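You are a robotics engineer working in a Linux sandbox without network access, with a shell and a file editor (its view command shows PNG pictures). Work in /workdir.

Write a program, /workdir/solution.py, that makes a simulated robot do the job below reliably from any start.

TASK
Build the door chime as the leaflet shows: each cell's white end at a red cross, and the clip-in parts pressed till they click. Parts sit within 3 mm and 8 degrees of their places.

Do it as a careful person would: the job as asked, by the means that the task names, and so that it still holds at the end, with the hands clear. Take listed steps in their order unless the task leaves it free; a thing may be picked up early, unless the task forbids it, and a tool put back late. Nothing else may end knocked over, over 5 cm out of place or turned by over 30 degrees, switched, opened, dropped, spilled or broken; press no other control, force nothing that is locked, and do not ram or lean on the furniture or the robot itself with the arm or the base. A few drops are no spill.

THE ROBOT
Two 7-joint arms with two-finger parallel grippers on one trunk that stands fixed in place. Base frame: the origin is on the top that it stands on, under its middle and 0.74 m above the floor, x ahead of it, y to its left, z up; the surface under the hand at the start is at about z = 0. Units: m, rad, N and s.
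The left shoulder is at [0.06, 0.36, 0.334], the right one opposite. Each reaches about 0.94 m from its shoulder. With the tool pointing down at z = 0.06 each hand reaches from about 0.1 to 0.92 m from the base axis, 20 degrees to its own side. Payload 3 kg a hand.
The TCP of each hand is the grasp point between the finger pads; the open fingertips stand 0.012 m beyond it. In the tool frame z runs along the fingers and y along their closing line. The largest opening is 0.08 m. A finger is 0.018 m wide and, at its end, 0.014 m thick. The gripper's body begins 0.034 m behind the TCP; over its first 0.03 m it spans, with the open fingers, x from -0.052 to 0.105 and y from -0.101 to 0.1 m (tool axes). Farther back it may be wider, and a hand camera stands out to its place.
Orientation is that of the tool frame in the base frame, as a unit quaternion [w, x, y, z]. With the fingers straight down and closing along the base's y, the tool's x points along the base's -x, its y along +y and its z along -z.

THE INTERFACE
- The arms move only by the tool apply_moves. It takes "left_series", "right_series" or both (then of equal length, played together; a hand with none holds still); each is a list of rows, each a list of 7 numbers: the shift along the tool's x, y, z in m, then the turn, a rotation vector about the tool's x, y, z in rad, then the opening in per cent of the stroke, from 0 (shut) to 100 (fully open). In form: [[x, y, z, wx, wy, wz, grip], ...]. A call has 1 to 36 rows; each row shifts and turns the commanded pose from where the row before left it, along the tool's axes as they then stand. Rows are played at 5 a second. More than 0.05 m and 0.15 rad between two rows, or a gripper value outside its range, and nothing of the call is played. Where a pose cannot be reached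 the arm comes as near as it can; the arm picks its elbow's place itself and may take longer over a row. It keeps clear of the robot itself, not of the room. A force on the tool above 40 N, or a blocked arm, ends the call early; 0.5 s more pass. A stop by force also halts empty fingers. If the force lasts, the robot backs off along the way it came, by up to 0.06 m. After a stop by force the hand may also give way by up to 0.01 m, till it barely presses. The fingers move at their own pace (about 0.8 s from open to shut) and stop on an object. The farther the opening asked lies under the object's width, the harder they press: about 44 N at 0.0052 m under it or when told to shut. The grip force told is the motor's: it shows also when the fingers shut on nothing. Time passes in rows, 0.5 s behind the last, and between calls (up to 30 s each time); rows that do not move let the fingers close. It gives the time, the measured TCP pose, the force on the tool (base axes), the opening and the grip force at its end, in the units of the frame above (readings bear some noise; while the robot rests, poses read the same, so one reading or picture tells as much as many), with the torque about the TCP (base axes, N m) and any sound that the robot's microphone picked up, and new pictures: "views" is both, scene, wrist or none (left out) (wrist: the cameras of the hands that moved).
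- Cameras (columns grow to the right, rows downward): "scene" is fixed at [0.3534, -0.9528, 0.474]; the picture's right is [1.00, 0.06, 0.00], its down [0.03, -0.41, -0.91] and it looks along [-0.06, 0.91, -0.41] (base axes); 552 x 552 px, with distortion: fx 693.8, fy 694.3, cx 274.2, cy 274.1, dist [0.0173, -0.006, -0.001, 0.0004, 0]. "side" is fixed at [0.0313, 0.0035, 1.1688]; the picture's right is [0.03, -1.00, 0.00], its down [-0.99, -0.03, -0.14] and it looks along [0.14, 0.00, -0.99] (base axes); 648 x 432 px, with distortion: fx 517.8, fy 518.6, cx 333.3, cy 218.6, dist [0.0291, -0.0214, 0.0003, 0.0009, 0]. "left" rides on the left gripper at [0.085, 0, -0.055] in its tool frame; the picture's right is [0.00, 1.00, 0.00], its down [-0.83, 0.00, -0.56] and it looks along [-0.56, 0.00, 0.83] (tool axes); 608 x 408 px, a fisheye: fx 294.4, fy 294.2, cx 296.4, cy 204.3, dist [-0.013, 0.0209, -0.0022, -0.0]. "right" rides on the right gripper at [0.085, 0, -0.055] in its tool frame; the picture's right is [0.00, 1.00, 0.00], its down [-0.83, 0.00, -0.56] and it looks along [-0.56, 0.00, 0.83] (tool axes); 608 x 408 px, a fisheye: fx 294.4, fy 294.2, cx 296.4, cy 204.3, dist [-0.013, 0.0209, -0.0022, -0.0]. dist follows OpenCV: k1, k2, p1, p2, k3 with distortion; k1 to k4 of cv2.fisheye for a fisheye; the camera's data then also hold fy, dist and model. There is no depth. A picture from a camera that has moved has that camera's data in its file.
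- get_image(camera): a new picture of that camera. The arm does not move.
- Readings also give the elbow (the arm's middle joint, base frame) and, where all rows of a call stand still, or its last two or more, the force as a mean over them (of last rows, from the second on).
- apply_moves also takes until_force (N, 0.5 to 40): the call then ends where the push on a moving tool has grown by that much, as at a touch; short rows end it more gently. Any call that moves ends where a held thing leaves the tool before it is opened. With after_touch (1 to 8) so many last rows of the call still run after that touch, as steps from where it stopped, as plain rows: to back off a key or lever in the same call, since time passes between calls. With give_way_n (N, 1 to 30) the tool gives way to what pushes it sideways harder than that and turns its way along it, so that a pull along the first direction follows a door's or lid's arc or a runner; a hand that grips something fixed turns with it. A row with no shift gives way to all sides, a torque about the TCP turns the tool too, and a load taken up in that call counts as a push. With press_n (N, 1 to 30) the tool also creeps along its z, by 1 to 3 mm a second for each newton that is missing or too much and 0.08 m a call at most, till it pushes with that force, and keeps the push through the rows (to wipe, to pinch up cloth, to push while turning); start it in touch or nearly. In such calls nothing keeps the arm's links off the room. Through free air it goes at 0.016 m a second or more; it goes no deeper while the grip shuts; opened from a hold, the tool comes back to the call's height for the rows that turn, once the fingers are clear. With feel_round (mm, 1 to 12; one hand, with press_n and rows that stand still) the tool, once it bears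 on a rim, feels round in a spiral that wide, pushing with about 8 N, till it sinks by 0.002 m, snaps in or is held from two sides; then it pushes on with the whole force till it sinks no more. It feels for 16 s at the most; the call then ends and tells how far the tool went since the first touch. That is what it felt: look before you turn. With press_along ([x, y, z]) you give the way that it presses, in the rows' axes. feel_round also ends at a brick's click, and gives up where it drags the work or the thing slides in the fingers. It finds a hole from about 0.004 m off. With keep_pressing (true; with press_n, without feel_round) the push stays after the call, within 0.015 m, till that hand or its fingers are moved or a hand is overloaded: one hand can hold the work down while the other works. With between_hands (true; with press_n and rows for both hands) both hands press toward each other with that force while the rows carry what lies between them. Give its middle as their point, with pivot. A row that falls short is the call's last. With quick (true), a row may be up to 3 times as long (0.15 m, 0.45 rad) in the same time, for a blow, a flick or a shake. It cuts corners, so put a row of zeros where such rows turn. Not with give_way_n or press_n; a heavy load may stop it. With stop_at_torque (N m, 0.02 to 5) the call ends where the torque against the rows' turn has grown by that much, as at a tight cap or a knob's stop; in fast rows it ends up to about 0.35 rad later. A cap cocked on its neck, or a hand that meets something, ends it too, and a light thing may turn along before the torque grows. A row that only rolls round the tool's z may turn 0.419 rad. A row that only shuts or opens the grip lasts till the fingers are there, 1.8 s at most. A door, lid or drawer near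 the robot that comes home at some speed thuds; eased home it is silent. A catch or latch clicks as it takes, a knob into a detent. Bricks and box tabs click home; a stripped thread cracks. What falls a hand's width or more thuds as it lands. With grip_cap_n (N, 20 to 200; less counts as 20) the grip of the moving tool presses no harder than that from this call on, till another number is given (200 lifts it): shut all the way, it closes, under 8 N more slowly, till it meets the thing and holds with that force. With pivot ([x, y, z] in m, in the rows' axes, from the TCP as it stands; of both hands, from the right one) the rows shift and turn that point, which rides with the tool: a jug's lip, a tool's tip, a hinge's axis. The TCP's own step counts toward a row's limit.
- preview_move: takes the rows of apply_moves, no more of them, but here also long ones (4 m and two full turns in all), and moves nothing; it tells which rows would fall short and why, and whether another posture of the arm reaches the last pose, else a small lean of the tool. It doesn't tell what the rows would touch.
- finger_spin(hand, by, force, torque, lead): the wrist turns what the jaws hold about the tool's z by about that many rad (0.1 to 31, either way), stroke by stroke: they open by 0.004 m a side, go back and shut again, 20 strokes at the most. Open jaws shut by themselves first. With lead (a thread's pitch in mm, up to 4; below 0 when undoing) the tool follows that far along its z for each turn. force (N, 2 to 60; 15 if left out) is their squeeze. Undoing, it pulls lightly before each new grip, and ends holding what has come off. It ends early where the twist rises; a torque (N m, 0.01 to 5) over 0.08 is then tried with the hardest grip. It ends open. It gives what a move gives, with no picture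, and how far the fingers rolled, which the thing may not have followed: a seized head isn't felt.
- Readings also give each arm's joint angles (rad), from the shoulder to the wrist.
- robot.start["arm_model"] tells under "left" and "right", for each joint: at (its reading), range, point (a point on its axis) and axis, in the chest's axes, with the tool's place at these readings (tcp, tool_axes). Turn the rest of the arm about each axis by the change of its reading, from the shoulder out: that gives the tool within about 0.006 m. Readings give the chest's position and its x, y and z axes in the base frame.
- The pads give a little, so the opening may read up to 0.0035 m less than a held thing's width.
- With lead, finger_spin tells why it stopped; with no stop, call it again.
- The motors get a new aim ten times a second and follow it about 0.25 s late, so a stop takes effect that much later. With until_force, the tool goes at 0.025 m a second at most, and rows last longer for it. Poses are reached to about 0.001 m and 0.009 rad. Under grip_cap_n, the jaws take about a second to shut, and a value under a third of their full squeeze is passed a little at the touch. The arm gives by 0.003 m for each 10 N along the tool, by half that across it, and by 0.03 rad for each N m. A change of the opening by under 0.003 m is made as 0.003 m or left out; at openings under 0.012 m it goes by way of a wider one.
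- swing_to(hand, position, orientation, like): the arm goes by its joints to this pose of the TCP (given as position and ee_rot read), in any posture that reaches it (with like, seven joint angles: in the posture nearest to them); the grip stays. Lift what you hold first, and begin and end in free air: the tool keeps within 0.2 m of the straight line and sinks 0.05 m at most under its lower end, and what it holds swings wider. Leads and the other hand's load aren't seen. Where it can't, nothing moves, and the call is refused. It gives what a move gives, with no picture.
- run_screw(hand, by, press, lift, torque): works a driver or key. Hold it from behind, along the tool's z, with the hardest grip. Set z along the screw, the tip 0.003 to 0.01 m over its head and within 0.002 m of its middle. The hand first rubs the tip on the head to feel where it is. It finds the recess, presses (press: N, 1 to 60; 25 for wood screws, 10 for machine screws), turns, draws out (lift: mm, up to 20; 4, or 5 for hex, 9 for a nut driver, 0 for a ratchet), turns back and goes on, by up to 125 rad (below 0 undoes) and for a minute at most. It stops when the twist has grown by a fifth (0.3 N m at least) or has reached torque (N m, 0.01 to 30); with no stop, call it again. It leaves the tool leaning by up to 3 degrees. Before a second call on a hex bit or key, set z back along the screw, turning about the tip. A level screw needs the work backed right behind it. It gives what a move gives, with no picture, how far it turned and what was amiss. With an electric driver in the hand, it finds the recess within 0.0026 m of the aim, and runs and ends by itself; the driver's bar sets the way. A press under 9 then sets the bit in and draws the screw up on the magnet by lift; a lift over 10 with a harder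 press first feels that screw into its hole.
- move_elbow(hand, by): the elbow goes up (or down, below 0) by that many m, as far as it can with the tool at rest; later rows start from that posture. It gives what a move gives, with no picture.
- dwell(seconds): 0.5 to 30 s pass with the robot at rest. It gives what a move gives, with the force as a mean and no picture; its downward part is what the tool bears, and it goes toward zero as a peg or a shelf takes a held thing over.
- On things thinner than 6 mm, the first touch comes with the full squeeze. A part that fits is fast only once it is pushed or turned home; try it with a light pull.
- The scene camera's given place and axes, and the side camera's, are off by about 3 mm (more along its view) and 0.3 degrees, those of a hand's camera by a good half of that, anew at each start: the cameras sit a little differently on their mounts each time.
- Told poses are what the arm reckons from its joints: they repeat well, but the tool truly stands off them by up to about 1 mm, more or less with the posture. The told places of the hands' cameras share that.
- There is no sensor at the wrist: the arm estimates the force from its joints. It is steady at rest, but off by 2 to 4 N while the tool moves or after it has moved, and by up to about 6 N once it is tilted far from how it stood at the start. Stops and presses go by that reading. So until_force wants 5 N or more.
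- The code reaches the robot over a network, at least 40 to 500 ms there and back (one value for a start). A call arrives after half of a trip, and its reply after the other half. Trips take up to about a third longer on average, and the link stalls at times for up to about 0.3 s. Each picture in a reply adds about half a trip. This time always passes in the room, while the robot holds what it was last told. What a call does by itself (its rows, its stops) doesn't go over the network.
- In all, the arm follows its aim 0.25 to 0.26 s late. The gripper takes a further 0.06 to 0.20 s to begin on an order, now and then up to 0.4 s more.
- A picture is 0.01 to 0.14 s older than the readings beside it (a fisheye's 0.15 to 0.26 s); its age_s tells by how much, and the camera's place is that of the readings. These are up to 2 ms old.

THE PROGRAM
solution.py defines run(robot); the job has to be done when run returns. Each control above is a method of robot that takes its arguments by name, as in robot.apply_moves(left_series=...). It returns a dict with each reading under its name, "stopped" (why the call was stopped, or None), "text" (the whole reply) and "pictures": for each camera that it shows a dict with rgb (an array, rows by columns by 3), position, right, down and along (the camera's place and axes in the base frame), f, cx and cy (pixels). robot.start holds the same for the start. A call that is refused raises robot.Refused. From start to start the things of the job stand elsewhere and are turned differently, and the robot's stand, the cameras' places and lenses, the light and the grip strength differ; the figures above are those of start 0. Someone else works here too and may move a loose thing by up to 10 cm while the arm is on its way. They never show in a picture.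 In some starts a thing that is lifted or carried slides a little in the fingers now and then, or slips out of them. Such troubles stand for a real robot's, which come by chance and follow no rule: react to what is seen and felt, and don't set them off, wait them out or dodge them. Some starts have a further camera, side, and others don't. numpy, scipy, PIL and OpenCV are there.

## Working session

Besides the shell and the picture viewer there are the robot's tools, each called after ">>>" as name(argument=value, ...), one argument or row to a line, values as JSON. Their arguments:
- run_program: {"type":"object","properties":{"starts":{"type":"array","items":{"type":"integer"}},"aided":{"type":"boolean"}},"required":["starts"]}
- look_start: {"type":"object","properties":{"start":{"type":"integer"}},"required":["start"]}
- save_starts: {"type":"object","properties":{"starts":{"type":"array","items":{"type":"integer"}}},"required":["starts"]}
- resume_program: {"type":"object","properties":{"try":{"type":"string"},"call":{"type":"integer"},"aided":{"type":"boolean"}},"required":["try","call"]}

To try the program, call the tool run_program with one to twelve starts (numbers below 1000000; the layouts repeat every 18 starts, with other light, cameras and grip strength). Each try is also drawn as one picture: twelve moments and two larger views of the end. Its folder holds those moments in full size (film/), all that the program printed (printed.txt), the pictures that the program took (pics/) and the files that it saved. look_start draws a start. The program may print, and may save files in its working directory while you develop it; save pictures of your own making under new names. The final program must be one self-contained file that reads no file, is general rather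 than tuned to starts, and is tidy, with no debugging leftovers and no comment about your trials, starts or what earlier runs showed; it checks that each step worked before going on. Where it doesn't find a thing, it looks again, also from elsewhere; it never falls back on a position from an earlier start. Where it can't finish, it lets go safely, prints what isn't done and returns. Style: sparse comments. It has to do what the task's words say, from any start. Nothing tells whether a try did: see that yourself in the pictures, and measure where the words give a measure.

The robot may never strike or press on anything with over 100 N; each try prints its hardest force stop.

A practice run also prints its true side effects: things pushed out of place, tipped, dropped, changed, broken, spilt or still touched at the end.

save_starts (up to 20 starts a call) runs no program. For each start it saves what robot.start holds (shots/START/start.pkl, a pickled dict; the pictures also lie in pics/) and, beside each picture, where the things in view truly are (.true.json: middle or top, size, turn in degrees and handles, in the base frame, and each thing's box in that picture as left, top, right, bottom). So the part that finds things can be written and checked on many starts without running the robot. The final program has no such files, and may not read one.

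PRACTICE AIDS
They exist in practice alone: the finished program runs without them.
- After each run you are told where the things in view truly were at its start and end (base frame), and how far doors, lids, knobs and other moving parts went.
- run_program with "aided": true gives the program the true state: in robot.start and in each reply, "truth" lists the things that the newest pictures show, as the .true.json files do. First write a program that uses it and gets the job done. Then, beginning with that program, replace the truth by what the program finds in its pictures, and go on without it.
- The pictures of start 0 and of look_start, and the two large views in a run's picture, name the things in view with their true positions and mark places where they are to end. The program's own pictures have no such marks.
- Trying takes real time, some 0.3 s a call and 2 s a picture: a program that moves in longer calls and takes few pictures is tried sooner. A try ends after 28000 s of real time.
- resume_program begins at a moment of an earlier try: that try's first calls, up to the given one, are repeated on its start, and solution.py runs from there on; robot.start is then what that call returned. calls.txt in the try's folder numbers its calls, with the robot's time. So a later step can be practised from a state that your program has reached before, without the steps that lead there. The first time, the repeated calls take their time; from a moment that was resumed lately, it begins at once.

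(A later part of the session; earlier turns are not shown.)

```bash
cd /workdir; cat src/h_bench.py src/i_plan.py
```

```text
# ---------------------------------------------------------------- what is where

class Part:
    """A loose part. checked: seen from close by; sigma: how its pose may vary; jammed: it stands too high in its seat.

    in_hand: its pose in the holding tool's frame; shown: that pose as the hand's camera last had it."""

    def __init__(self, kind, pose, sigma=ON_TABLE):
        self.kind, self.pose, self.sigma = kind, pose, sigma
        self.checked, self.jammed, self.setbacks = False, False, 0
        self.in_hand = self.shown = None

    @property
    def centre(self):
        return apply(self.pose, self.kind.centre)

    @property
    def on_edge(self):
        """Whether it is a bar that stands upright, as in its rack."""
        return self.kind in BARS and self.pose[2, 2] > 0.8

    def distance(self, place):
        return bulk_box(self.kind.shape, self.pose).distances(place[None]).min()


def bulk_box(shape, pose, margin=0.0):
    return Boxes.around([(shape.corners.min(0), shape.corners.max(0))], pose, margin)


def leaflet_boxes(pose):
    """The leaflet's sloping front, its back, and the wall behind the table; before it is found, wherever these may be."""
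    if pose is None:
        return Boxes.around([((0.42, -2, 0), (1.5, 2, 0.27)), ((0.69, -2, 0), (1.5, 2, 2))])
    slope = pose @ frame(axes=rot(np.arctan2(265, 145) * EX))
    return (Boxes.around([((-0.21, 0, -0.05), (0.21, 0.302, 0))], slope)
            + Boxes.around([((-0.21, 0.06, 0), (0.21, 0.195, 0.1)), ((-0.21, 0.1, 0), (0.21, 0.195, 0.17))], pose)
            + Boxes.around([((0.11, -2, 0), (0.5, 2, 2))], frame(apply(pose, (0, 0.0965, 0)))))


def holder_boxes(part):
    """The tray under a cell, or the rack under a bar."""
    if part.kind is CELL:
        return Boxes.around([((-0.045, -0.02, -TRAY_FLOOR), (0.045, 0.02, 0.006))], part.pose)
    return Boxes.around([((x - 0.009, -0.027, -RACK_FLOOR), (x + 0.009, 0.027, 0.009)) for x in (0.05, -0.05)], part.pose)


class Bench:
    """All that is known about the things on the table."""

    def __init__(self, robot):
        self.arms = [Arm(robot, side) for side in ("left", "right")]
        self.plate = self.leaflet = self.free = self.last_aim = None
        self.last_seen, self.refuted = {}, []
        self.loose, self.seated, self.holders = [], [], []
        self.clutter = [Boxes.around([((0.1, -2, 0), (1.5, 2, 0.06))])]

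    def built(self):
        return [] if self.plate is None else [(PLATE, self.plate)] + [(kind.shape, self.plate @ seat) for kind, seat in self.seated]

    def scene(self, without=None):
        """The (shape, pose) of each known thing."""
        things = self.built() + [(part.kind.shape, part.pose) for part in self.loose if part is not without]
        things += [(arm.held.kind.shape, arm.pose @ arm.held.in_hand) for arm in self.arms if arm.held and arm.held is not without]
        return things + ([] if self.leaflet is None else [(LEAFLET, self.leaflet)])

    def room(self, arm, without=None, planning=False):
        detail = bulk = sum(self.holders + self.clutter, Boxes.around([]))
        other = self.other(arm)
        things = [(shape, pose, 0.0) for shape, pose in self.built()]
        things += [(other.held.kind.shape, other.pose @ other.held.in_hand, 3 * MM)] if other.held else []
        things += [(part.kind.shape, part.pose, (1 if part.checked else 3) * MM) for part in self.loose if part is not without]
        for shape, pose, margin in things:
            detail, bulk = detail + Boxes.around(shape.bounds, pose, margin), bulk + bulk_box(shape, pose, margin)
        return Room(arm.chain, detail, bulk, leaflet_boxes(self.leaflet), other.chain.links(other.parking if planning else other.angles), planning)

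    def other(self, arm):
        return self.arms[1 - self.arms.index(arm)]

    def arms_for(self, place):
        """The arms, the one that works more easily at that place first."""
        return sorted(self.arms, key=lambda arm: arm.strain(place) + 0.08 * arm.parked())

    def spots(self, room, near):
        """Free places on the table at which to put a part down: the handiest first, then two that suit both arms."""
        clearance = room.bulk.distances(self.free + 0.02 * EZ).min(1)
        least, most = np.sort([arm.strain(self.free) for arm in self.arms], 0)
        cramped = np.maximum(0.2 - TRUNK.distances(self.free + 0.02 * EZ).min(1), 0) - np.minimum(clearance, 0.13)
        spots = []
        for count, costs in ((6, least + 0.4 * np.linalg.norm(self.free - near, axis=1)), (8, most)):
            for index in np.argsort(costs + 3 * cramped):
                if clearance[index] > 0.06 and len(spots) < count and all(np.linalg.norm(self.free[index] - spot) > 0.12 for spot in spots):
                    spots.append(self.free[index])
        return spots

    def missing(self):
        """The kinds of which fewer parts are known than the chime has."""
        known = [part.kind for part in self.loose + [arm.held for arm in self.arms if arm.held]] + [kind for kind, _ in self.seated]
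        return [kind for kind, count in KIT.items() if known.count(kind) < count]

    def clearances(self, places, parts=()):
        """How far places on the table are from the robot, the leaflet, the plate and those parts; 0 if out of reach."""
        boxes = TRUNK + leaflet_boxes(self.leaflet) + bulk_box(PLATE, self.plate)
        boxes = sum([bulk_box(part.kind.shape, part.pose) for part in parts], boxes)
        near = (np.linalg.norm(places - self.plate[:3, 3], axis=-1) < 0.8) & (places[..., 0] > 0.03)
        clearances = np.zeros(near.shape)
        for box in range(len(boxes.centres)):
            distances = boxes[[box]].distances(places[near] * [1, 1, 0] + 0.01 * EZ)[:, 0]
            clearances[near] = np.minimum(clearances[near], distances) if box else distances
        return clearances

    def chart_table(self, views):
        """Finds the parts, what holds them, the other things that stand about, and the free places."""
        self.clutter = []
        self.notice_bars(views)
        self.notice(views)
        self.holders = [holder_boxes(part) for part in self.loose if part.kind is CELL or part.on_edge]
        chart = table_chart()
        wood, shown = bare(views, chart.points, [(LEAFLET, self.leaflet)])
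        self.clutter = find_clutter(chart, shown & ~wood & (self.clearances(chart.points, self.loose) > 0.015))
        free = chart.morph(chart.morph(wood, cv2.MORPH_CLOSE, 0.024), cv2.MORPH_ERODE, 0.1)
        free &= (np.linalg.norm(chart.points - self.plate[:3, 3], axis=-1) < 0.62) & (chart.points[..., 0] > 0.1)
        self.free = chart.points[::10, ::10][free[::10, ::10]]

    def misleads(self, place):
        """Whether a closer look has twice found nothing there."""
        return sum(np.linalg.norm(place - other) < 0.03 for other in self.refuted) > 1

    def notice_bars(self, views):
        """Adds the bars that the views show standing in their rack."""
        for kind in BARS:
            chart = table_chart(RACK_FLOOR + 2 * kind.body[2])
            allowed = (self.clearances(chart.points, self.loose) > 0.02) & (np.linalg.norm(chart.points - self.plate[:3, 3], axis=-1) < 0.65)
            score, top = find_bar(views, kind, chart, np.arange(0, 180, 1.5), [(LEAFLET, self.leaflet)], allowed)
            if score > 0.35:
                self.loose.append(Part(kind, top @ under_top(kind)))

    def notice_fallen_bar(self, view, kind, near):
        found = find_fallen_bar([view], kind, near, self.scene())
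        if found and not self.misleads(apply(found[0], kind.centre)):
            self.loose.append(Part(kind, found[0], ASKEW))

    def gone(self, view, part):
        points = apply(part.pose, part.kind.centre + part.kind.body * (np.indices((5, 5, 5)).reshape(3, -1).T - 2) / 3)
        sights, pixels = points - view.pose[:3, 3], view.project(points)
        depth, behind, _ = view.render(unit(sights), self.scene(part))
        seen = view.covers(pixels) & (behind != UNKNOWN) & (depth > np.linalg.norm(sights, axis=1))
        columns, rows = np.round(pixels[seen]).astype(int).T
        own = np.isin(view.paints[rows, columns], part.kind.shape.paint)
        return seen.mean() > 0.7 and np.linalg.norm(sights[0]) < 0.45 and own.mean() < 0.04

    def supports(self, kind, place):
        """The heights at which a part may lie there, each with how level it then lies."""
        foot = place[None] * [1, 1, 0]
        if bulk_box(PLATE, self.plate).distances(foot).min() == 0:
            return [(floor, ASKEW) for floor in (2 * MM, PLATE_TOP + 3 * MM, PLATE_TOP + 15 * MM, PLATE_TOP + 30 * MM)]
        in_tray = kind is CELL and (not self.holders or any(holder.distances(foot).min() == 0 for holder in self.holders))
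        return [(TRAY_FLOOR * in_tray, ON_TABLE), (4 * MM, ASKEW)]

    def recognise(self, views, paint, place, without=None):
        """The sighting of a part of that paint which explains the views best, or None."""
        sightings = []
        for kind in [kind for kind in KIT if kind.paint == paint]:
            for floor, sigma in self.supports(kind, place):
                if not any(sighting.kind is kind and sighting.quality > 0.7 for sighting in sightings):
                    sight = place - views[-1].pose[:3, 3]
                    middle = place + sight * (floor + 0.015 - place[2]) / sight[2]
                    sighting = identify(views, kind, middle, self.scene(without), floor, sigma, without and without.pose)
                    sightings += [sighting] if sighting and sighting.good() else []
        return max(sightings, key=lambda sighting: sighting.worth, default=None)

    def notice(self, views, anything=False):
        """Forgets the parts that the views show to be gone, and adds those that they show anew: the missing ones, or any."""
        def wanted():
            return [kind for kind in KIT if kind not in BARS and (anything or kind in self.missing())]
        self.loose = [part for part in self.loose if part.kind in BARS or not any(self.gone(view, part) for view in views)]
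        hints, tried = [], []
        for view in views if wanted() else []:
            expected = view.expected(self.scene())
            for kind in wanted():
                fallen = [np.unique(kind.shape.paint)] * (kind in self.last_seen)
                hints += [(distance, place, kind.paint, view) for paints in [[kind.paint], *fallen] for distance, place in blobs(view, kind, paints, expected)]
        for distance, place, paint, view in sorted(hints, key=lambda hint: (hint[2] == GREY, hint[0])):
            taken = [TRUNK] + [bulk_box(part.kind.shape, part.pose, 7 * MM) for part in self.loose if paint in (part.kind.paint, GREY)]
            taken += self.clutter if distance > 0.25 else []
            if (paint not in [kind.paint for kind in wanted()] or np.linalg.norm(place - self.plate[:3, 3]) > 0.7 or self.misleads(place)
                    or any(boxes.distances(place[None]).min() < 5 * MM for boxes in taken)
                    or any(seen is view and np.linalg.norm(place - other) < 0.01 for other, seen in tried)):
                continue
            tried.append((place, view))
            sighting = self.recognise([view], paint, place)
            if sighting and (paint in [kind.paint for kind in self.missing()] or (sighting.sigma is ON_TABLE and sighting.quality > 0.7)):
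                self.loose.append(Part(sighting.kind, sighting.pose, sighting.sigma))


# ---------------------------------------------------------------- planning a part's way to its place

RISE = 0.05
YAWS = np.arange(0, 360, 30) * DEG


class Move:
    """One pick and one put: the arm, its grip, and the part's pose afterwards (seat: that pose on the plate)."""

    def __init__(self, arm, grip, pose, seat=None):
        self.arm, self.grip, self.pose, self.seat = arm, grip, pose, seat


class Planner:
    """Finds moves for a part. shunned: (arm, tool pose) pairs that are not to be used; easy: in easy postures only."""

    def __init__(self, bench, part, shunned=(), easy=False):
        self.bench, self.part, self.kind, self.shunned, self.easy = bench, part, part.kind, shunned, easy
        self.rooms = {arm: bench.room(arm, part, planning=True) for arm in bench.arms}
        self.reached, self.planned, self.last_moves = {}, {}, []
        self.spots = bench.spots(self.rooms[bench.arms[0]], part.centre)

    def reaches(self, arm, tool, opening, margin=1.5 * MM, easy=True):
        room, hand = self.rooms[arm], hand_boxes(opening)
        key = (arm.side, tool.round(4).tobytes(), opening)
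        if hand.carried(tool[None]).gaps(room.detail).min() < margin:
            return False
        if any(arm is other and np.dot(gap(tool, pose), (1, 0.05)) < 0.01 for other, pose in self.shunned):
            return False
        if key not in self.reached:
            self.reached[key] = (len(self.reached) < (400 if self.easy else 1500) and len(entries(room, tool, RISE, hand, easy=easy and self.easy)) > 0
                                 and (way_out(tool)[2] == 1 or self.bench.allows(arm, tool)))
        return self.reached[key]

    def seatings(self, place):
        """The ways to hold the part in its seat; where the hand has no room for that, it goes in a little tipped."""
        plate = self.bench.plate
        for tips in ((0,), (6, -6, 9, -9)):
            moves = [Move(arm, grip, plate @ seat, seat) for tip in tips for grip in seat_grips(self.kind)
                     for arm in self.bench.arms_for(plate[:3, 3])
                     for seat in [place @ twin @ frame(axes=rot(tip * DEG * EX)) for twin in self.kind.twins]
                     if self.reaches(arm, shifted(plate @ seat @ grip.pose, self.kind.let_go * EZ), grip.width + 4 * MM, 0.5 * MM, False)]
            if moves:
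                break
        return moves

    def first_move(self, pose, spare):
        """spare: how many moves may come before the seating."""
        key = (pose.round(4).tobytes(), spare)
        if key not in self.planned:
            upright = pose[2, 2] > (0.8 if self.kind in BARS else 0.95)
            last = (move for move in self.last_moves if upright and self.reaches(move.arm, pose @ move.grip.pose, move.grip.opening))
            ups = [up for up in sorted(AXES, key=lambda up: turns_needed(self.kind, tuple(up))) if turns_needed(self.kind, tuple(up)) < spare]
            staged = (move for up in ups for move in self.stagings(pose, up) if self.first_move(move.pose, spare - 1))
            self.planned[key] = next(itertools.chain(last, staged), None)
        return self.planned[key]

    def stagings(self, pose, new_up):
        """Moves to a free spot on the table that leave the part with that axis up."""
        picks = ((arm, grip) for grip in table_grips(self.kind, up_axis(pose), new_up) for arm in self.bench.arms_for(pose[:3, 3])
                 if self.reaches(arm, pose @ grip.pose, grip.opening))
        for arm, grip in itertools.islice(picks, 3):
            for target in self.puts(arm, pose @ grip.pose, grip.shut, grip.opening, new_up):
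                yield Move(arm, grip, target)

    def puts(self, arm, tool, hold, opening, up):
        """Poses on the table at which the arm can put the part down; hold: the tool's pose in the part's frame."""
        for spot in sorted(self.spots, key=lambda spot: arm.strain(spot) > 0.25):
            for target in sorted([self.kind.resting(up, yaw, spot) for yaw in YAWS], key=lambda target: gap(tool, target @ hold)[1]):
                if self.reaches(arm, target @ hold, opening, 8 * MM):
                    yield target

    def toward(self, place):
        """The first of the fewest moves that stand the part up and bring it to that place on the plate, or None."""
        self.last_moves = self.seatings(place)
        least = turns_needed(self.kind, tuple(up_axis(self.part.pose)))
        spares = range(least, min(least + 3, 5)) if self.last_moves else ()
        return next(filter(None, (self.first_move(self.part.pose, spare) for spare in spares)), None)

    def aside(self):
        """A move that only takes the part out of the way, or None."""
        return next(self.stagings(self.part.pose, up_axis(self.part.pose)), None)
```

```bash
cd /workdir; cat src/c_view.py src/c_wfind.py
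```

```text
# ---------------------------------------------------------------- pictures

FIXED = 1e-6


def tone(colours):
    """Log colour with the brightness played down, so that shade counts less than paint."""
    logs = np.log(np.maximum(colours, 0) + 14)
    return logs - 0.55 * logs.mean(-1, keepdims=True)


def paint_cost(colours, paint):
    """How unlike the paint the colours are, allowing for any shade from a bright top to a dim side."""
    top, side = tone(SHADES[paint, 0]), tone(SHADES[paint, 1])
    away, run = tone(colours) - top, side - top
    share = np.clip(np.sum(away * run, -1) / (np.sum(run ** 2, -1) + 1e-9), -0.4, 1.4)
    return np.where(paint == UNKNOWN, 0.3, np.linalg.norm(away - share[..., None] * run, axis=-1))


@functools.cache
def paint_table():
    """The likeliest paint for each colour, in steps of four."""
    colours = np.indices((64, 64, 64)).transpose(1, 2, 3, 0) * 4 + 1.5
    return np.argmin([paint_cost(colours, paint) for paint in range(len(PAINTS))], 0).astype(np.uint8)


def balanced(image):
    red, green, blue = np.log(image[::4, ::4].reshape(-1, 3) + 1).T
    wood = (green > 3.8) & (np.abs(red - green - 0.27) < 0.2) & (np.abs(green - blue - 0.5) < 0.25)
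    if wood.sum() < 200:
        return image
    return image * (SHADES[WOOD, 0] / np.median(image[::4, ::4].reshape(-1, 3)[wood], 0)).astype(np.float32)


class View:
    """One picture from a hand's fisheye camera."""

    def __init__(self, picture, tool, opening, mount):
        self.image = balanced(picture["rgb"].astype(np.float32))
        self.focal = np.array([picture["f"], picture["fy"]])
        self.centre = np.array([picture["cx"], picture["cy"]])
        self.dist = np.array(picture["dist"], float)
        self.tool, self.hand, self.mount = tool, hand_shape(opening), mount

    @property
    def pose(self):
        return self.tool @ self.mount

    def paints(self):
        """The paint that each pixel seems to have."""
        colours = np.clip(cv2.GaussianBlur(self.image, (0, 0), 0.8), 0, 255).astype(int) // 4
        return paint_table()[colours[..., 0], colours[..., 1], colours[..., 2]]

    def wood(self):
        red, green, blue = np.log(cv2.GaussianBlur(self.image, (0, 0), 0.8) + 1).transpose(2, 0, 1)
        wood = (np.abs(red - green - 0.29) < 0.14) & (np.abs(green - blue + 0.4 * green - 2.5) < 0.21)
        return cv2.morphologyEx(wood.astype(np.float32), cv2.MORPH_OPEN, np.ones((5, 5), np.uint8))

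    def expected(self, scene):
        """The paint that the scene would show at each pixel."""
        height, width = self.image.shape[:2]
        pixels = np.stack(np.meshgrid(np.arange(1, width, 4) + 0.5, np.arange(1, height, 4) + 0.5), -1)
        paints = self.render(self.rays(pixels.reshape(-1, 2)), scene)[1].reshape(pixels.shape[:2]) * self.covers(pixels)
        return cv2.resize(paints.astype(np.uint8), (width, height), interpolation=cv2.INTER_NEAREST)

    def bend(self, angle):
        return angle * np.polyval(np.r_[self.dist[::-1], 1], angle ** 2)

    def project(self, points):
        local = apply(inverse(self.pose), points)
        radius = np.linalg.norm(local[..., :2], axis=-1) + 1e-12
        scale = self.bend(np.arctan2(radius, local[..., 2])) / radius
        return self.centre + self.focal * local[..., :2] * scale[..., None]

    def rays(self, pixels):
        flat = (pixels - self.centre) / self.focal
        radius = np.linalg.norm(flat, axis=-1) + 1e-12
        angle = radius.copy()
        for _ in range(4):
            angle -= self.bend(angle) - radius
        return np.concatenate([flat * (np.sin(angle) / radius)[..., None], np.cos(angle)[..., None]], -1) @ self.pose[:3, :3].T

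    def covers(self, pixels, border=3):
        size = np.array(self.image.shape[1::-1])
        return (np.all((pixels > border) & (pixels < size - 1 - border), -1)
                & (np.linalg.norm((pixels - self.centre) / self.focal, axis=-1) < 1.0))

    def sample(self, pixels, image=None):
        grid = pixels.astype(np.float32).reshape(len(pixels), -1, 2)
        colours = cv2.remap(self.image if image is None else image, grid, None, cv2.INTER_CUBIC, borderMode=cv2.BORDER_REPLICATE)
        return colours.reshape(*pixels.shape[:-1], -1)

    def render(self, rays, scene):
        """Depth, paint and colour of what each ray meets: the table, the hand, or one of the scene's (shape, pose)."""
        origin = self.pose[:3, 3]
        depth = origin[2] / np.maximum(-rays[:, 2], 1e-6)
        paint, rise = np.where(depth < 1.0, WOOD, UNKNOWN), np.ones(len(rays))
        for shape, pose in scene + [(self.hand, self.tool)]:
            reach, face = shape.cast(apply(inverse(pose), origin), rays @ pose[:3, :3])
            nearer = reach < depth + 8 * MM * (paint == WOOD)
            depth[nearer], paint[nearer], rise[nearer] = reach[nearer], shape.paint[face[nearer]], shape.planes[face[nearer], :3] @ pose[2, :3]
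        return depth, paint, shaded(paint, rise)

    def render_over(self, rays, shape, pose, behind):
        """Draws one more shape into a rendering; also tells which rays meet it."""
        depth, paint, colour = behind
        reach, face = shape.cast(apply(inverse(pose), self.pose[:3, 3]), rays @ pose[:3, :3])
        met = reach < depth + np.where(paint == UNKNOWN, 0, 4 * MM)
        own = shaded(shape.paint[face], shape.planes[face, :3] @ pose[2, :3])
        return np.where(met, reach, np.inf), np.where(met, shape.paint[face], paint), np.where(met[:, None], own, colour), met


def shaded(paint, rise):
    return SHADES[paint, 1] + (SHADES[paint, 0] - SHADES[paint, 1]) * np.clip(rise, 0, 1)[:, None]


class Outline:
    """The edges of a shape that a view should show, and where the picture has them."""

    def __init__(self, view, shape, pose, others, spacing=4.0):
        self.view = view
        origin = view.pose[:3, 3]
        pixel = np.linalg.norm(apply(pose, shape.middle) - origin) / view.focal[0]
        points, runs = shape.edge_points(spacing * pixel)
        keep = view.covers(view.project(apply(pose, points)), 6)
        points, runs = points[keep], runs[keep]
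        rays = apply(pose, points) - origin
        across = unit(np.cross(runs @ pose[:3, :3].T, rays))
        behind = view.render(unit(rays), others)
        sides = [view.render_over(unit(rays + across * side * 2e-5), shape, pose, behind) for side in (1, -1)]
        (depth_a, paint_a, colour_a, met_a), (depth_b, paint_b, colour_b, met_b) = sides
        inward = across @ pose[:3, :3] * (1.0 * met_a - met_b)[:, None]
        points = points + inward * shape.bevel * np.median(np.abs(inward), 1, keepdims=True)
        contrast = tone(colour_a) - tone(colour_b)
        keep = np.abs(np.minimum(depth_a, depth_b) - np.linalg.norm(rays, axis=1)) < 1.2 * MM
        keep &= (np.linalg.norm(contrast, axis=1) > 0.2) & (paint_a != UNKNOWN) & (paint_b != UNKNOWN)
        self.points, self.fold, self.contrast = points[keep], (paint_a == paint_b)[keep], unit(contrast[keep])
        self.own_side, self.own_paint = met_a[keep], np.where(met_a, paint_a, paint_b)[keep]
        here = apply(pose, self.points)
        run = unit(view.project(here + runs[keep] @ pose[:3, :3].T * 1e-4) - view.project(here))
        self.normals = run[:, ::-1] * [1, -1]
        self.normals *= np.sign(np.sum(self.normals * (view.project(here + across[keep] * 1e-4) - view.project(here)), 1))[:, None]

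    def search(self, pose, reach):
        """Looks along each normal, up to reach pixels, for the strongest step of the expected kind."""
        start = self.view.project(apply(pose, self.points))
        self.found, self.strength = start, np.zeros(len(start))
        if not len(start):
            return
        offsets = np.arange(-reach - 2.5, reach + 2.6, 0.5)
        line = start[:, None] + self.normals[:, None] * offsets[:, None]
        run = self.normals[:, None, ::-1] * [1, -1]
        colours = sum(self.view.sample(line + run * side) for side in (-1, 0, 1)) / 3
        inside = np.where(self.own_side[:, None, None], colours[:, 8:], colours[:, :-8])
        offsets, tones, colours = offsets[4:-4], tone(colours), colours[:, 2:-2]
        change, broad = tones[:, 6:-2] - tones[:, 2:-6], tones[:, 8:] - tones[:, :-8]
        likeness = np.clip(np.einsum("snkc,nc->snk", unit(np.array([change, broad])), self.contrast).max(0) * 2, 0, 1)
        likeness *= np.clip(2 - paint_cost(inside, self.own_paint[:, None]) / 0.35, 0, 1)
        light = 130 * (np.maximum(colours, 0) / 130) ** 1.5
        slope = np.linalg.norm(light[:, 4:] - light[:, :-4], axis=2)
        middle = slope[:, 1:-1]
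        peak = (middle >= slope[:, :-2]) & (middle > slope[:, 2:])
        worth = peak * np.sqrt(middle * np.linalg.norm(change, axis=2)[:, 1:-1]) * likeness[:, 1:-1]
        best = np.argmax(worth * np.exp(-0.5 * (offsets[1:-1] / reach) ** 2), 1)
        rows = np.arange(len(best))
        before, top, after = (slope[rows, best + k] for k in range(3))
        offset = offsets[best + 1] + 0.25 * (after - before) / np.maximum(2 * top - before - after, 1e-6) * (worth[rows, best] > 0)
        self.found = start + self.normals * offset[:, None]
        self.strength = np.clip((worth[rows, best] - 0.4) / 1.6, 0, 1) * np.where(self.fold, 0.5, 1)

    def misfit(self, pose):
        return np.sum((self.view.project(apply(pose, self.points)) - self.found) * self.normals, 1)


def robust_step(misfits, count, weights, scale, pull, sigma):
    """One Gauss-Newton step for misfits(step) in pixels; pull +- sigma is what the step should be otherwise."""
    now = misfits(np.zeros(count))
    slopes = np.stack([(misfits(step) - now) / 1e-5 for step in np.eye(count) * 1e-5], 1)
    step = np.zeros(count)
    for _ in range(4):
        weight = weights / (1 + ((now + slopes @ step) / scale) ** 2) ** 2 / scale ** 2
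        normal = slopes.T @ (slopes * weight[:, None]) + np.diag(sigma ** -2.0)
        step = np.linalg.solve(normal, pull / sigma ** 2 - slopes.T @ (weight * now))
    return step


def outlines_of(views, pieces, pose, others):
    """The outlines of a thing made of (shape, seat) pieces, with their points in the thing's own frame."""
    placed = [(shape, pose @ seat) for shape, seat in pieces]
    for view, (index, (shape, seat)) in itertools.product(views, enumerate(pieces)):
        outline = Outline(view, *placed[index], others + placed[:index] + placed[index + 1:])
        outline.points = apply(seat, outline.points)
        yield outline


def fit(views, shape, pose, others, sigma, reaches=(6, 3, 2), axes=np.eye(3), riders=()):
    """Refines a pose on the pictures' edges. sigma: how far it may shift along and turn about the given axes.

    Returns the pose, and the share of the expected edges that the pictures show."""
    start, basis, sigma = pose, np.kron(np.eye(2), axes), np.array(sigma, float)
    for reach in reaches:
        outlines = list(outlines_of(views, [(shape, np.eye(4)), *riders], pose, others))
        for _ in range(2):
            for outline in outlines:
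                outline.search(pose, reach)
            weights = np.concatenate([outline.strength for outline in outlines])
            if len(weights) < 8:
                return pose, 0.0

            def misfits(step):
                return np.concatenate([outline.misfit(nudged(pose, basis @ step)) for outline in outlines])
            pull = basis.T @ step_between(pose, start)
            pose = nudged(pose, basis @ robust_step(misfits, 6, weights, reach / 2, pull, sigma))
    plain = ~np.concatenate([outline.fold for outline in outlines])
    shown = (np.abs(misfits(np.zeros(6))) < 1) * np.minimum(2 * weights, 1)
    return pose, float(shown[plain].sum() / max(plain.sum(), 8))


def calibrate(views, plate, others):
    """Fits the camera's place on its hand, and the plate's place and turn, to views of the plate from several sides."""
    mount, moved = views[0].mount, np.zeros(9)
    sigma = np.array([5 * MM, 5 * MM, FIXED, FIXED, FIXED, 0.05] + 3 * [2 * MM])

    def misfits(step):
        for view in views:
            view.mount = shifted(mount, (moved + step)[6:])
        return np.concatenate([outline.misfit(nudged(plate, (moved + step)[:6])) for outline in outlines])

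    for reach in (8, 5, 3, 2):
        outlines = [Outline(view, PLATE, nudged(plate, moved[:6]), others, 8.0) for view in views]
        for outline in outlines:
            outline.search(nudged(plate, moved[:6]), reach)
        moved = moved + robust_step(misfits, 9, np.concatenate([outline.strength for outline in outlines]), reach / 2, -moved, sigma)
        misfits(np.zeros(9))
    return views[0].mount, nudged(plate, moved[:6])


# ---------------------------------------------------------------- finding things

ON_TABLE = (8 * MM, 8 * MM, FIXED, FIXED, FIXED, 0.2)
ASKEW = (8 * MM, 8 * MM, 6 * MM, 0.3, 0.3, 0.3)


def blobs(view, kind, paints, expected):
    """How far off, and where, a view has patches of those paints, of the size of such a part, that are not expected there."""
    accounted = cv2.dilate(np.isin(expected, (UNKNOWN, *paints)).astype(np.uint8), np.ones((5, 5), np.uint8))
    mask = cv2.morphologyEx((np.isin(view.paints, paints) & (accounted == 0)).astype(np.uint8), cv2.MORPH_OPEN, np.ones((3, 3), np.uint8))
    _, _, stats, centres = cv2.connectedComponentsWithStats(mask)
    places = []
    for area, ray in zip(stats[1:, cv2.CC_STAT_AREA], view.rays(centres[1:])):
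        distance = (view.pose[2, 3] - 0.015) / max(-ray[2], 1e-3)
        faces = 4 * kind.body.prod() / kind.body
        if distance < 0.65 and max(faces.min() / 4, faces.max() / 25) < area * (distance / view.focal[0]) ** 2 < 2.5 * faces.sum():
            places.append((distance, view.pose[:3, 3] + ray * distance))
    return places


class Patch:
    """A square of a view around a place, against which poses of a part are scored."""
    SIZE = 64

    def __init__(self, view, kind, place, others):
        self.view, self.kind = view, kind
        sight = place - view.pose[:3, 3]
        across = unit(np.cross(sight, view.pose[:3, 1]))
        self.steps = np.array([across, np.cross(unit(sight), across)]) * (2.6 * kind.shape.radius + 0.016) / self.SIZE
        self.rays = unit(sight + (np.indices((self.SIZE, self.SIZE)).reshape(2, -1).T - self.SIZE / 2) @ self.steps)
        self.behind = view.render(self.rays, others)
        pixels = view.project(view.pose[:3, 3] + self.rays)
        colours = view.sample(pixels)
        self.seen = view.covers(pixels) & (self.behind[1] != UNKNOWN)
        cost = paint_cost(colours, self.behind[1])
        plain = self.seen & (cost < 0.12)
        light = np.median(colours[plain].sum(1) / self.behind[2][plain].sum(1)) if plain.sum() > 200 else 1.0
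        self.tones = tone(colours / np.clip(light, 0.6, 1.3))
        self.background = np.minimum(cost, 0.4)

    def gains(self, colour):
        """For each pixel, how much better that colour explains it than what lies behind the part."""
        return self.seen * (self.background - np.minimum(np.linalg.norm(self.tones - tone(colour), axis=-1), 0.45) + 0.1)

    def gain(self, pose):
        """The summed gain of the part in that pose, and the area that it covers (square m)."""
        _, _, colour, met = self.view.render_over(self.rays, self.kind.shape, pose, self.behind)
        return np.array([self.gains(colour)[met].sum(), self.seen[met].sum()]) * np.sum(self.steps[0] ** 2)

    def slide(self, poses):
        """Shifts each pose level to where it explains the most; returns the gains and the shifted poses."""
        shape, origin, size = self.kind.shape, self.view.pose[:3, 3], self.SIZE
        paints, rises = np.repeat(np.unique(shape.paint), 3), np.tile([0, 0.5, 1], len(np.unique(shape.paint)))
        spectra = np.fft.rfft2(self.gains(shaded(paints, rises)[:, None]).reshape(-1, size, size))
        shifts = (np.indices((size, size)).reshape(2, -1).T + size // 2) % size - size // 2
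        found = []
        for pose in poses:
            depth, face = shape.cast(apply(inverse(pose), origin), self.rays @ pose[:3, :3])
            rise = np.round(2 * np.clip(shape.planes[face, :3] @ pose[2, :3], 0, 1)) / 2
            masks = np.isfinite(depth) & (shape.paint[face] == paints[:, None]) & (rise == rises[:, None])
            gains = np.fft.irfft2((spectra * np.fft.rfft2(masks.reshape(-1, size, size)).conj()).sum(0)).ravel()
            best = np.argmax(np.where(np.linalg.norm(shifts, axis=1) < size / 4, gains, -np.inf))
            sight = apply(pose, self.kind.centre) - origin
            moved = sight + shifts[best] @ self.steps
            found.append((gains[best], shifted(pose, moved * sight[2] / moved[2] - sight)))
        return found


class Sighting:
    """A fitted pose of a part. worth: colour evidence; quality: share of edges found; lead: its lead over other poses."""

    def __init__(self, kind, pose, patches, others, sigma):
        self.kind, self.sigma = kind, sigma
        self.pose, self.quality = fit([patch.view for patch in patches], kind.shape, pose, others, sigma, (5, 3, 2))
        gain, area = sum(patch.gain(self.pose) for patch in patches)
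        self.match, self.lead = gain / max(area, 1e-9), 1.0
        self.worth = gain * (1 + self.quality) * (0.9 if sigma is ASKEW else 1)

    def good(self):
        return self.quality > 0.5 and self.match > (0.05 if self.quality > 0.7 else 0.12)


def turn_between(kind, first, second):
    """The least turn between two poses of a part, leaving out what its symmetry hides."""
    if kind is CELL:
        return np.arccos(np.clip(first[:3, 0] @ second[:3, 0], -1, 1))
    if kind in (STRAP, SHORT_BAR, LONG_BAR):
        return np.arccos(np.clip(np.abs(np.sum(first[:3, :3] * second[:3, :3], 0)).min(), 0, 1))
    return min(gap(first @ twin, second)[1] for twin in kind.twins)


def identify(views, kind, place, others, floor=0.0, sigma=ON_TABLE, before=None):
    """Tries every way in which the part can lie at that place; the last view leads. A tie goes to how it lay before."""
    patches = [Patch(view, kind, place, others) for view in views]
    guesses = []
    for up in kind.rests:
        found = patches[-1].slide([kind.resting(up, yaw, place, floor) for yaw in np.arange(0, 360, 10) * DEG])
        gains = np.array([gain for gain, _ in found])
        guesses += [found[peak] for peak in np.flatnonzero((gains >= np.roll(gains, 1)) & (gains > np.roll(gains, -1)))]
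    guesses.sort(key=lambda guess: -guess[0])
    sightings = []
    for gain, pose in guesses:
        if len(sightings) < 8 and gain > 0.6 * guesses[0][0] and all(turn_between(kind, pose, s.pose) > 0.3 for s in sightings):
            sightings.append(Sighting(kind, pose, patches, others, sigma))
    if not sightings:
        return None
    for sighting in sightings:
        sighting.worth *= 1.03 if before is not None and sighting.pose[2, :3] @ before[2, :3] > 0.9 else 1
    best = max(sightings, key=lambda sighting: sighting.worth)
    rivals = [sighting.worth for sighting in sightings if turn_between(kind, sighting.pose, best.pose) > 0.5]
    best.lead = 1 - max(rivals, default=0) / max(best.worth, 1e-9)
    return best
```

```bash
cd /workdir; cat src/c_xchart.py; cat exp/log.py exp/e12.py; cat pt.py; cat l2.sh fk.sh
```

```text
# ---------------------------------------------------------------- the table from above

# The mix of red, green and blue in which a bar's top edge stands out from wood.
GLINTS = {SHORT_BAR: (-0.47, 0, 1), LONG_BAR: (-0.1, 1.4, -1.5)}


def gather(views, images, points, scene=()):
    """What each view's image has at a grid of points, and whether the view shows them."""
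    values, shown = [], []
    for view, image in zip(views, images):
        near = np.linalg.norm(points - view.pose[:3, 3], axis=-1) < 0.72
        pixels = np.full(near.shape + (2,), -9, np.float32)
        pixels[near] = view.project(points[near])
        values.append(cv2.remap(image.astype(np.float32), pixels, None, cv2.INTER_LINEAR))
        shown.append(cv2.remap(view.expected(list(scene)), pixels, None, cv2.INTER_NEAREST) != UNKNOWN)
    return np.array(values), np.array(shown)


def averaged(values, shown):
    return (np.sum(values * shown, 0) / np.maximum(shown.sum(0), 1)).astype(np.float32)


def bare(views, points, scene=()):
    """Whether some view sees the table's wood at the points, and whether any view shows them."""
    wood, shown = gather(views, [view.wood for view in views], points, scene)
    return np.any((wood > 0.5) & shown, 0), shown.any(0)


class Chart:
    """A square in the x-y plane of a pose, in cells of that size."""

    def __init__(self, pose, half, cell):
        self.pose, self.cell, self.middle = pose, cell, round(half / cell)
        cells = np.indices(2 * [2 * self.middle + 1]).transpose(1, 2, 0)
        self.offsets, self.points = (cells - self.middle) * cell, self.places(cells)

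    def places(self, cells, yaw=0.0):
        return apply(self.pose, (cells - self.middle) * self.cell @ yawed(yaw).T[:2])

    def morph(self, mask, operation, width):
        disc = cv2.getStructuringElement(cv2.MORPH_ELLIPSE, 2 * [round(width / self.cell / 2) * 2 + 1])
        return cv2.morphologyEx(mask.astype(np.uint8), operation, disc) > 0

    def over(self, values, x, y):
        """For each cell, the mean over a rectangle (mm) beside it."""
        spans = np.array([x, y]) * MM / self.cell
        size = np.round(np.ptp(spans, axis=1) / 2 - 0.01).astype(int) * 2 + 1
        return np.roll(cv2.blur(values, size[::-1].tolist(), borderType=cv2.BORDER_CONSTANT), -np.round(spans.mean(1)).astype(int), (0, 1))

    def search(self, layers, score, yaws):
        """The best score of a pattern in the layers, and the pose at which it gets it."""
        found = []
        for yaw in np.radians(yaws):
            turn = cv2.getRotationMatrix2D((self.middle, self.middle), -yaw / DEG, 1)
            scores = score(*(cv2.warpAffine(layer.astype(np.float32), turn, layer.shape) for layer in layers))
            cell = np.array(np.unravel_index(scores.argmax(), scores.shape))
            found.append((scores.max(), frame(self.places(cell, yaw), self.pose[:3, :3] @ yawed(yaw))))
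        return max(found, key=lambda option: option[0])


def table_chart(height=0.0):
    return Chart(frame((0.35, 0, height)), 0.9, 2 * MM)


def find_plate(views):
    """Finds the mat's green border, then the plate on it; its pockets tell which way round it lies."""
    chart = table_chart()

    def border(mat):
        return sum(chart.over(mat, about(140), about(6, 99 * side)) + chart.over(mat, about(10, 131 * side), about(105)) for side in (1, -1))
    green = averaged(*gather(views, [view.paints == MAT for view in views], chart.points))
    score, pose = chart.search([green], border, np.arange(0, 180, 3))
    views = sorted(views, key=lambda view: np.linalg.norm(view.pose[:3, 3] - pose[:3, 3]))[:4]
    fits = [fit(views, PLATE, pose @ frame(PLATE_TOP * EZ, yawed(turn)), [], ON_TABLE, (8, 4, 2)) for turn in (0, np.pi)]
    pose, quality = max(fits, key=lambda option: option[1])
    return pose if score > 1.4 and quality > 0.35 else None


def find_moved_plate(view, pose):
    """The pose near the given one at which the plate's outline holds the most white, with the least white round it."""
    chart = Chart(pose, 0.28, 2 * MM)

    def outline(white):
        return 1.6 * chart.over(white, about(120), about(92)) - chart.over(white, about(134), about(103))
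    return chart.search([averaged(*gather([view], [view.paints == WHITE], chart.points))], outline, np.arange(-60, 61, 3))[1]


def find_leaflet(views):
    """Finds the leaflet's foot: a wide patch without wood that is pale along its front."""
    chart = table_chart()
    wood, _ = bare(views, chart.points)
    pale = averaged(*gather(views, [view.paints == WHITE for view in views], chart.points))

    def foot(wood, pale):
        sides = sum(chart.over(wood, about(9, 219 * side), (1, 30)) - chart.over(wood, about(9, 201 * side), (1, 30)) for side in (1, -1))
        return chart.over(pale - wood, about(209), (1, 15)) + chart.over(wood, about(209), (-15, -1)) + sides / 4
    score, pose = chart.search([wood, pale], foot, np.arange(-120, -60))
    return pose if score > 1.3 else None


def find_clutter(chart, strange):
    """A box around each patch of strange cells, somewhat higher than it is wide."""
    boxes = []
    count, labels = cv2.connectedComponents(chart.morph(strange, cv2.MORPH_OPEN, 0.016).astype(np.uint8))
    for label in range(1, count):
        middle, size, angle = cv2.minAreaRect(chart.points[labels == label][:, :2].astype(np.float32))
        half = np.array(size) / 2 + 4 * MM
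        boxes.append(Boxes.around([((*-half, 0), (*half, min(3 * half.min(), 0.15)))], frame((*middle, 0), yawed(angle * DEG))))
    return boxes


def under_top(kind, flat=False):
    """A bar's pose in the frame of its top, which is an edge or, if it lies flat, a face."""
    return frame(axes=rot(flat * np.pi / 2 * EX)) @ frame(-kind.centre - kind.body * (EY if flat else EZ))


def find_bar(views, kind, chart, yaws, scene, allowed=True, flat=False):
    """Finds the top of a bar in the chart's plane; gives how much of its length shows, and its pose."""
    glints, shown = gather(views, [view.image @ GLINTS[kind] for view in views], chart.points, scene)
    half, contrast = (12, 50) if flat else (1, 20)
    flank = half + 2 + 3 * chart.cell / MM

    def strip(glint, known):
        beside = np.maximum(*(chart.over(glint, about(0.5), about(1, flank * side)) for side in (1, -1)))
        ridge = np.tanh(np.maximum(chart.over(glint, about(0.5), about(half)) - beside, 0) / contrast) - 0.25
        return chart.over(ridge * (chart.over(known, about(1), about(flank + 1)) > 0.99), about(kind.body[0] / MM), about(0.5)) / 0.75
    inside = np.linalg.norm(chart.offsets, axis=-1) < (chart.middle - 2) * chart.cell
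    return chart.search([averaged(glints, shown), shown.any(0) & allowed & inside], strip, yaws)


def crossed(views, tops):
    """The top of a bar from what the views make of it: where their planes of sight cross."""
    origins, tops = np.array([view.pose[:3, 3] for view in views]), np.array(tops)
    normals = unit(np.cross(tops[:, :3, 0], tops[:, :3, 3] - origins))
    ends = tops[:, :3, 3].mean(0) + np.outer((-0.08, 0.08), tops[:, :3, 0].mean(0))
    ends += (np.sum(normals * origins, 1) - ends @ normals.T) @ normals @ np.linalg.inv(normals.T @ normals + 0.003 * np.eye(3))
    along = unit(ends[1] - ends[0])
    across = unit(np.cross(EZ, along))
    return frame(ends.mean(0), np.c_[along, across, np.cross(along, across)])


def find_fallen_bar(views, kind, near, scene):
    """The pose of a bar that lies near a place in any way, and how that pose may vary; None if there is no bar."""
    chart = Chart(frame((*near[:2], 0.025)), 0.22, 1.5 * MM)
    score, top, flat = max(((*find_bar([view], kind, chart, np.arange(0, 180, 2), scene, flat=flat), flat)
                            for view in views for flat in (False, True)), key=lambda option: option[0])
    for reach, step in ((12, 0.75), (1.5, 0.25)):
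        chart = Chart(top, 0.135, 0.5 * MM)
        near = np.abs(chart.offsets[..., 1]) < (3 * reach + 13 * flat + 8) * MM
        scores, tops = zip(*(find_bar([view], kind, chart, np.arange(-reach, reach + 0.1, step), scene, near, flat) for view in views))
        top = crossed(views, tops)
    note('fallen', score, flat, scores, top[:3, 3], top[2, 0] / DEG)
    if max(scores) < 0.44 or min(scores) < 0.15:
        return None
    pose, sigma = top @ under_top(kind, flat), ASKEW
    if top[2, 3] + abs(top[2, 0]) * kind.body[0] < (8 if flat else 28.5) * MM:
        pose, sigma = kind.resting(EY if flat else EZ, np.arctan2(top[1, 0], top[0, 0]), top[:3, 3]), ON_TABLE
    return (fit(views, kind.shape, pose, scene, sigma, (12, 8, 5, 3, 2))[0] if flat else pose), sigma


import pickle, time, os
np.set_printoptions(precision=2, suppress=True, linewidth=200)
_log = open('log.txt', 'w', buffering=1); _clock = [0.0]; _count = [0]; _t0 = time.time(); B = [None]
def _show(a):
    if isinstance(a, np.ndarray) and a.shape == (6,): return '[%s mm | %s deg]' % (' '.join('%.1f' % v for v in a[:3] * 1e3), ' '.join('%.1f' % v for v in a[3:] / DEG))
    if isinstance(a, np.ndarray) and a.shape == (3,): return '(%s)' % ' '.join('%.0f' % v for v in a) if np.abs(a).sum() == 1 else '(%s mm)' % ' '.join('%.1f' % v for v in a * 1e3)
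    if isinstance(a, (float, np.floating)): return '%.3g' % a
    if isinstance(a, tuple): return '<' + ' '.join(map(_show, a)) + '>'
    return str(a)
def note(*a):
    print('%6.1f' % _clock[0], *map(_show, a), file=_log)
_print = print
def print(*a, **k):
    _print(*a, **k)
    if 'file' not in k: note('PRINT', *a)
_snap = Arm.view
def _view(self, reply):
    view = _snap(self, reply); b = B[0]
    if not os.environ.get('NOSAVE'):
      with open('v%03d.pkl' % _count[0], 'wb') as f:
        pickle.dump(dict(image=view.image.clip(0, 255).astype(np.uint8), focal=view.focal, centre=view.centre, dist=view.dist, tool=view.tool, tcp=self.pose, angles=self.angles, mount=view.mount, width=self.width, side=self.side,
                         held=self.held and (self.held.kind.name, self.held.in_hand), plate=b.plate, loose=[(p.kind.name, p.pose) for p in b.loose], seated=[(k.name, s) for k, s in b.seated], leaflet=b.leaflet), f)
    note('  [v%03d] %s real %.0f cpu %.0f' % (_count[0], self.side, time.time() - _t0, time.process_time())); _count[0] += 1
    return view
Arm.view = _view
_take = Arm.take
def _taken(self, reply):
    _clock[0] = reply['clock']
    if reply.get('stopped') or reply.get('heard'):
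        note('   stop:', reply.get('stopped'), '| heard:', reply.get('heard'), '| F', np.array(reply[self.side + '_ft_force']).round(1).tolist(), 'z %.1f w %.1f' % (reply[self.side + '_position'][2] * 1e3, reply[self.side + '_width'] * 1e3))
    return _take(self, reply)
Arm.take = _taken
_init = Bench.__init__
def _made(self, robot):
    B[0] = self; _init(self, robot)
Bench.__init__ = _made
def _logged(cls, name):
    inner = getattr(cls, name)
    def outer(self, *a, **k):
        t = time.process_time()
        try:
            result = inner(self, *a, **k)
        except Trouble as trouble:
            note('    !', name, 'raised', trouble); raise
        if time.process_time() - t > 3 and cls is Planner or name in ('swing',): note('    .', name, getattr(self, 'side', ''), 'cpu', time.process_time() - t, result is not False)
        return result
    setattr(cls, name, outer)
for _c, _n in ((Arm, 'swing_clear'), (Arm, 'travel'), (Planner, 'toward'), (Scout, 'look'), (Scout, 'search'), (Builder, 'set_down')): _logged(_c, _n)
_sc = Arm.swing_clear
def _swing_clear(self, room, goals):
    state = dict(side=self.side, angles=self.angles, pose=self.pose, room=room, goals=goals, boxes=self.boxes())
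    try:
        return _sc(self, room, goals)
    except Trouble:
        state['room'] = dict(detail=vars(room.detail), bulk=vars(room.bulk), other=room.other); state['boxes'] = [vars(b) for b in state['boxes']]
        pickle.dump(state, open('noway%04d.pkl' % _clock[0], 'wb')); note('    noway goals', len(goals), self.angles.round(2).tolist(), self.pose[:3, 3]); raise
Arm.swing_clear = _swing_clear


TO_DROP = {}
_glide = Arm.glide
def _glide2(self, poses, look=False, **options):
    kind = self.held and self.held.kind
    if kind in TO_DROP and options.get('quick'):
        share = TO_DROP.pop(kind); poses = list(poses)
        count = int(round(share * len(poses)))
        if count: _glide(self, poses[:count], False, **options)
        note('FORCED DROP', kind.name, share, self.pose[:3, 3])
        self.opening = min(self.width + 0.012, 0.08); self.play([self.pose] * 2)
        self.opening = 0.0; self.play([self.pose])
        raise Trouble('forced drop')
    return _glide(self, poses, look, **options)
Arm.glide = _glide2

def run(robot):
    rng = np.random.default_rng(int(abs(robot.start['left_position'][0]) * 1e5) + 1)
    TO_DROP[BARS[rng.integers(2)]] = rng.random()
    if rng.random() < 0.6: TO_DROP[CELL] = rng.random()
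    builder = Builder(robot); given_up = []
    try:
        builder.survey()
        for i, (kind, place) in enumerate(STEPS):
            if any(p is place for k, p in builder.steps_left()):
                try:
                    builder.install(kind, place)
                except Trouble as trouble:
                    print('GAVE UP', i, trouble)
                    builder.free_hands()
        print('left:', [k.name for k, p in builder.steps_left()])
    except Trouble as trouble:
        print('stopped', trouble)
    builder.withdraw()
"""planner-only test: python pt.py layouts|random N"""
from dev import *
import fake,sys,time,types
from truth import things
st=pickle.load(open('shots/0/start.pkl','rb'))
def bench(s,rng=None):
    plate,leaflet,parts=fake.world(S,s)
    b=Bench(types.SimpleNamespace(start=st)); b.plate,b.leaflet,b.loose=plate,leaflet,parts
    for a in b.arms: a.angles=a.parking; a.pose=a.chain.links(a.parking)[7]
    b.holders=[holder_boxes(p) for p in parts if p.kind in(CELL,*BARS)]; b.clutter=[]
    if rng is not None:
        movable=[p for p in parts if p.kind not in(CELL,*BARS)]
        for p in movable:
            if rng.random()<.45:
                for _ in range(100):
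                    a,d=rng.uniform(-1.35,1.35),rng.uniform(.118,.2); c=np.array([.06+d*np.cos(a),rng.choice([.36,-.36])+d*np.sin(a),0])
                    q=p.kind.resting(p.kind.rests[0],rng.uniform(0,7),c)
                    others=sum([bulk_box(o.kind.shape,o.pose) for o in parts if o is not p]+b.holders,bulk_box(PLATE,plate))
                    if bulk_box(p.kind.shape,q).gaps(others).min()>.035 and bulk_box(p.kind.shape,q).gaps(TRUNK).min()>.02: p.pose=q; break
    for p in parts: p.checked=True
    ch=table_chart(); pts=ch.points[::10,::10].reshape(-1,3); ok=(b.clearances(pts,parts)>.05)&(np.linalg.norm(pts-plate[:3,3],axis=1)<.62)&(pts[:,0]>.1)&(np.abs(pts[:,1]-plate[1,3])<.66)
    b.free=pts[ok]; b.allows=lambda arm,tool: hand_boxes(.03).carried(np.array([tool,shifted(tool,.05*EZ)])).gaps(TRUNK).min()>.02; return b
def play(b):
    out=[]; t=time.process_time()
    for kind,place in STEPS:
        c=[p for p in b.loose if p.kind is kind]
        if not c: continue
        part=min(c,key=lambda p:min(a.strain(p.centre) for a in b.arms)); n=0; c0=part.centre
        while True:
            pl=Planner(b,part,easy=True); m=pl.toward(place); n+=1
            if not m: pl=Planner(b,part); m=pl.toward(place); out.append('*')
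            if not m: d=min(np.linalg.norm(c0[:2]-(0.06,y)) for y in(.36,-.36)); out.append('FAIL:%s@%s d%.0f move %d seatings %d'%(kind.name,(c0[:2]*1e3).round(),d*1e3,n,len(pl.last_moves))); b.loose.remove(part); b.seated.append((kind,place)); break
            part.pose=m.pose
            if m.seat is not None: b.loose.remove(part); b.seated.append((kind,m.seat)); out.append(str(n)); break
    return ' '.join(out)+'  cpu %.0f'%(time.process_time()-t)
if __name__=='__main__':
    for s in eval(sys.argv[2]): print(s,play(bench(s%18,np.random.default_rng(s) if sys.argv[1]=='r' else None)),flush=True)
#!/bin/bash
# l2.sh RUN from to
W=${W:-150} ./lg.sh runs/$1/log.txt | awk -v a=$2 -v b=$3 '$1>=a && $1<=b' | grep -v "\. swing\|refused\|! travel\|! swing" | sed -e 's/; the commanded[^[]*//' -e 's/stop: stopped in row \([0-9]*\) ([a-z]* hand):/stop r\1/'
#!/bin/bash
# fk.sh OUT "args1" "args2" ... : runs the stand-in, two at a time
out=$1; shift; cd /workdir; printf '%s\n' "$@" | xargs -P ${J:-2} -I{} sh -c 'python -u fake.py {} 2>&1 | sed "s/^/[{}] /"' > $out
```

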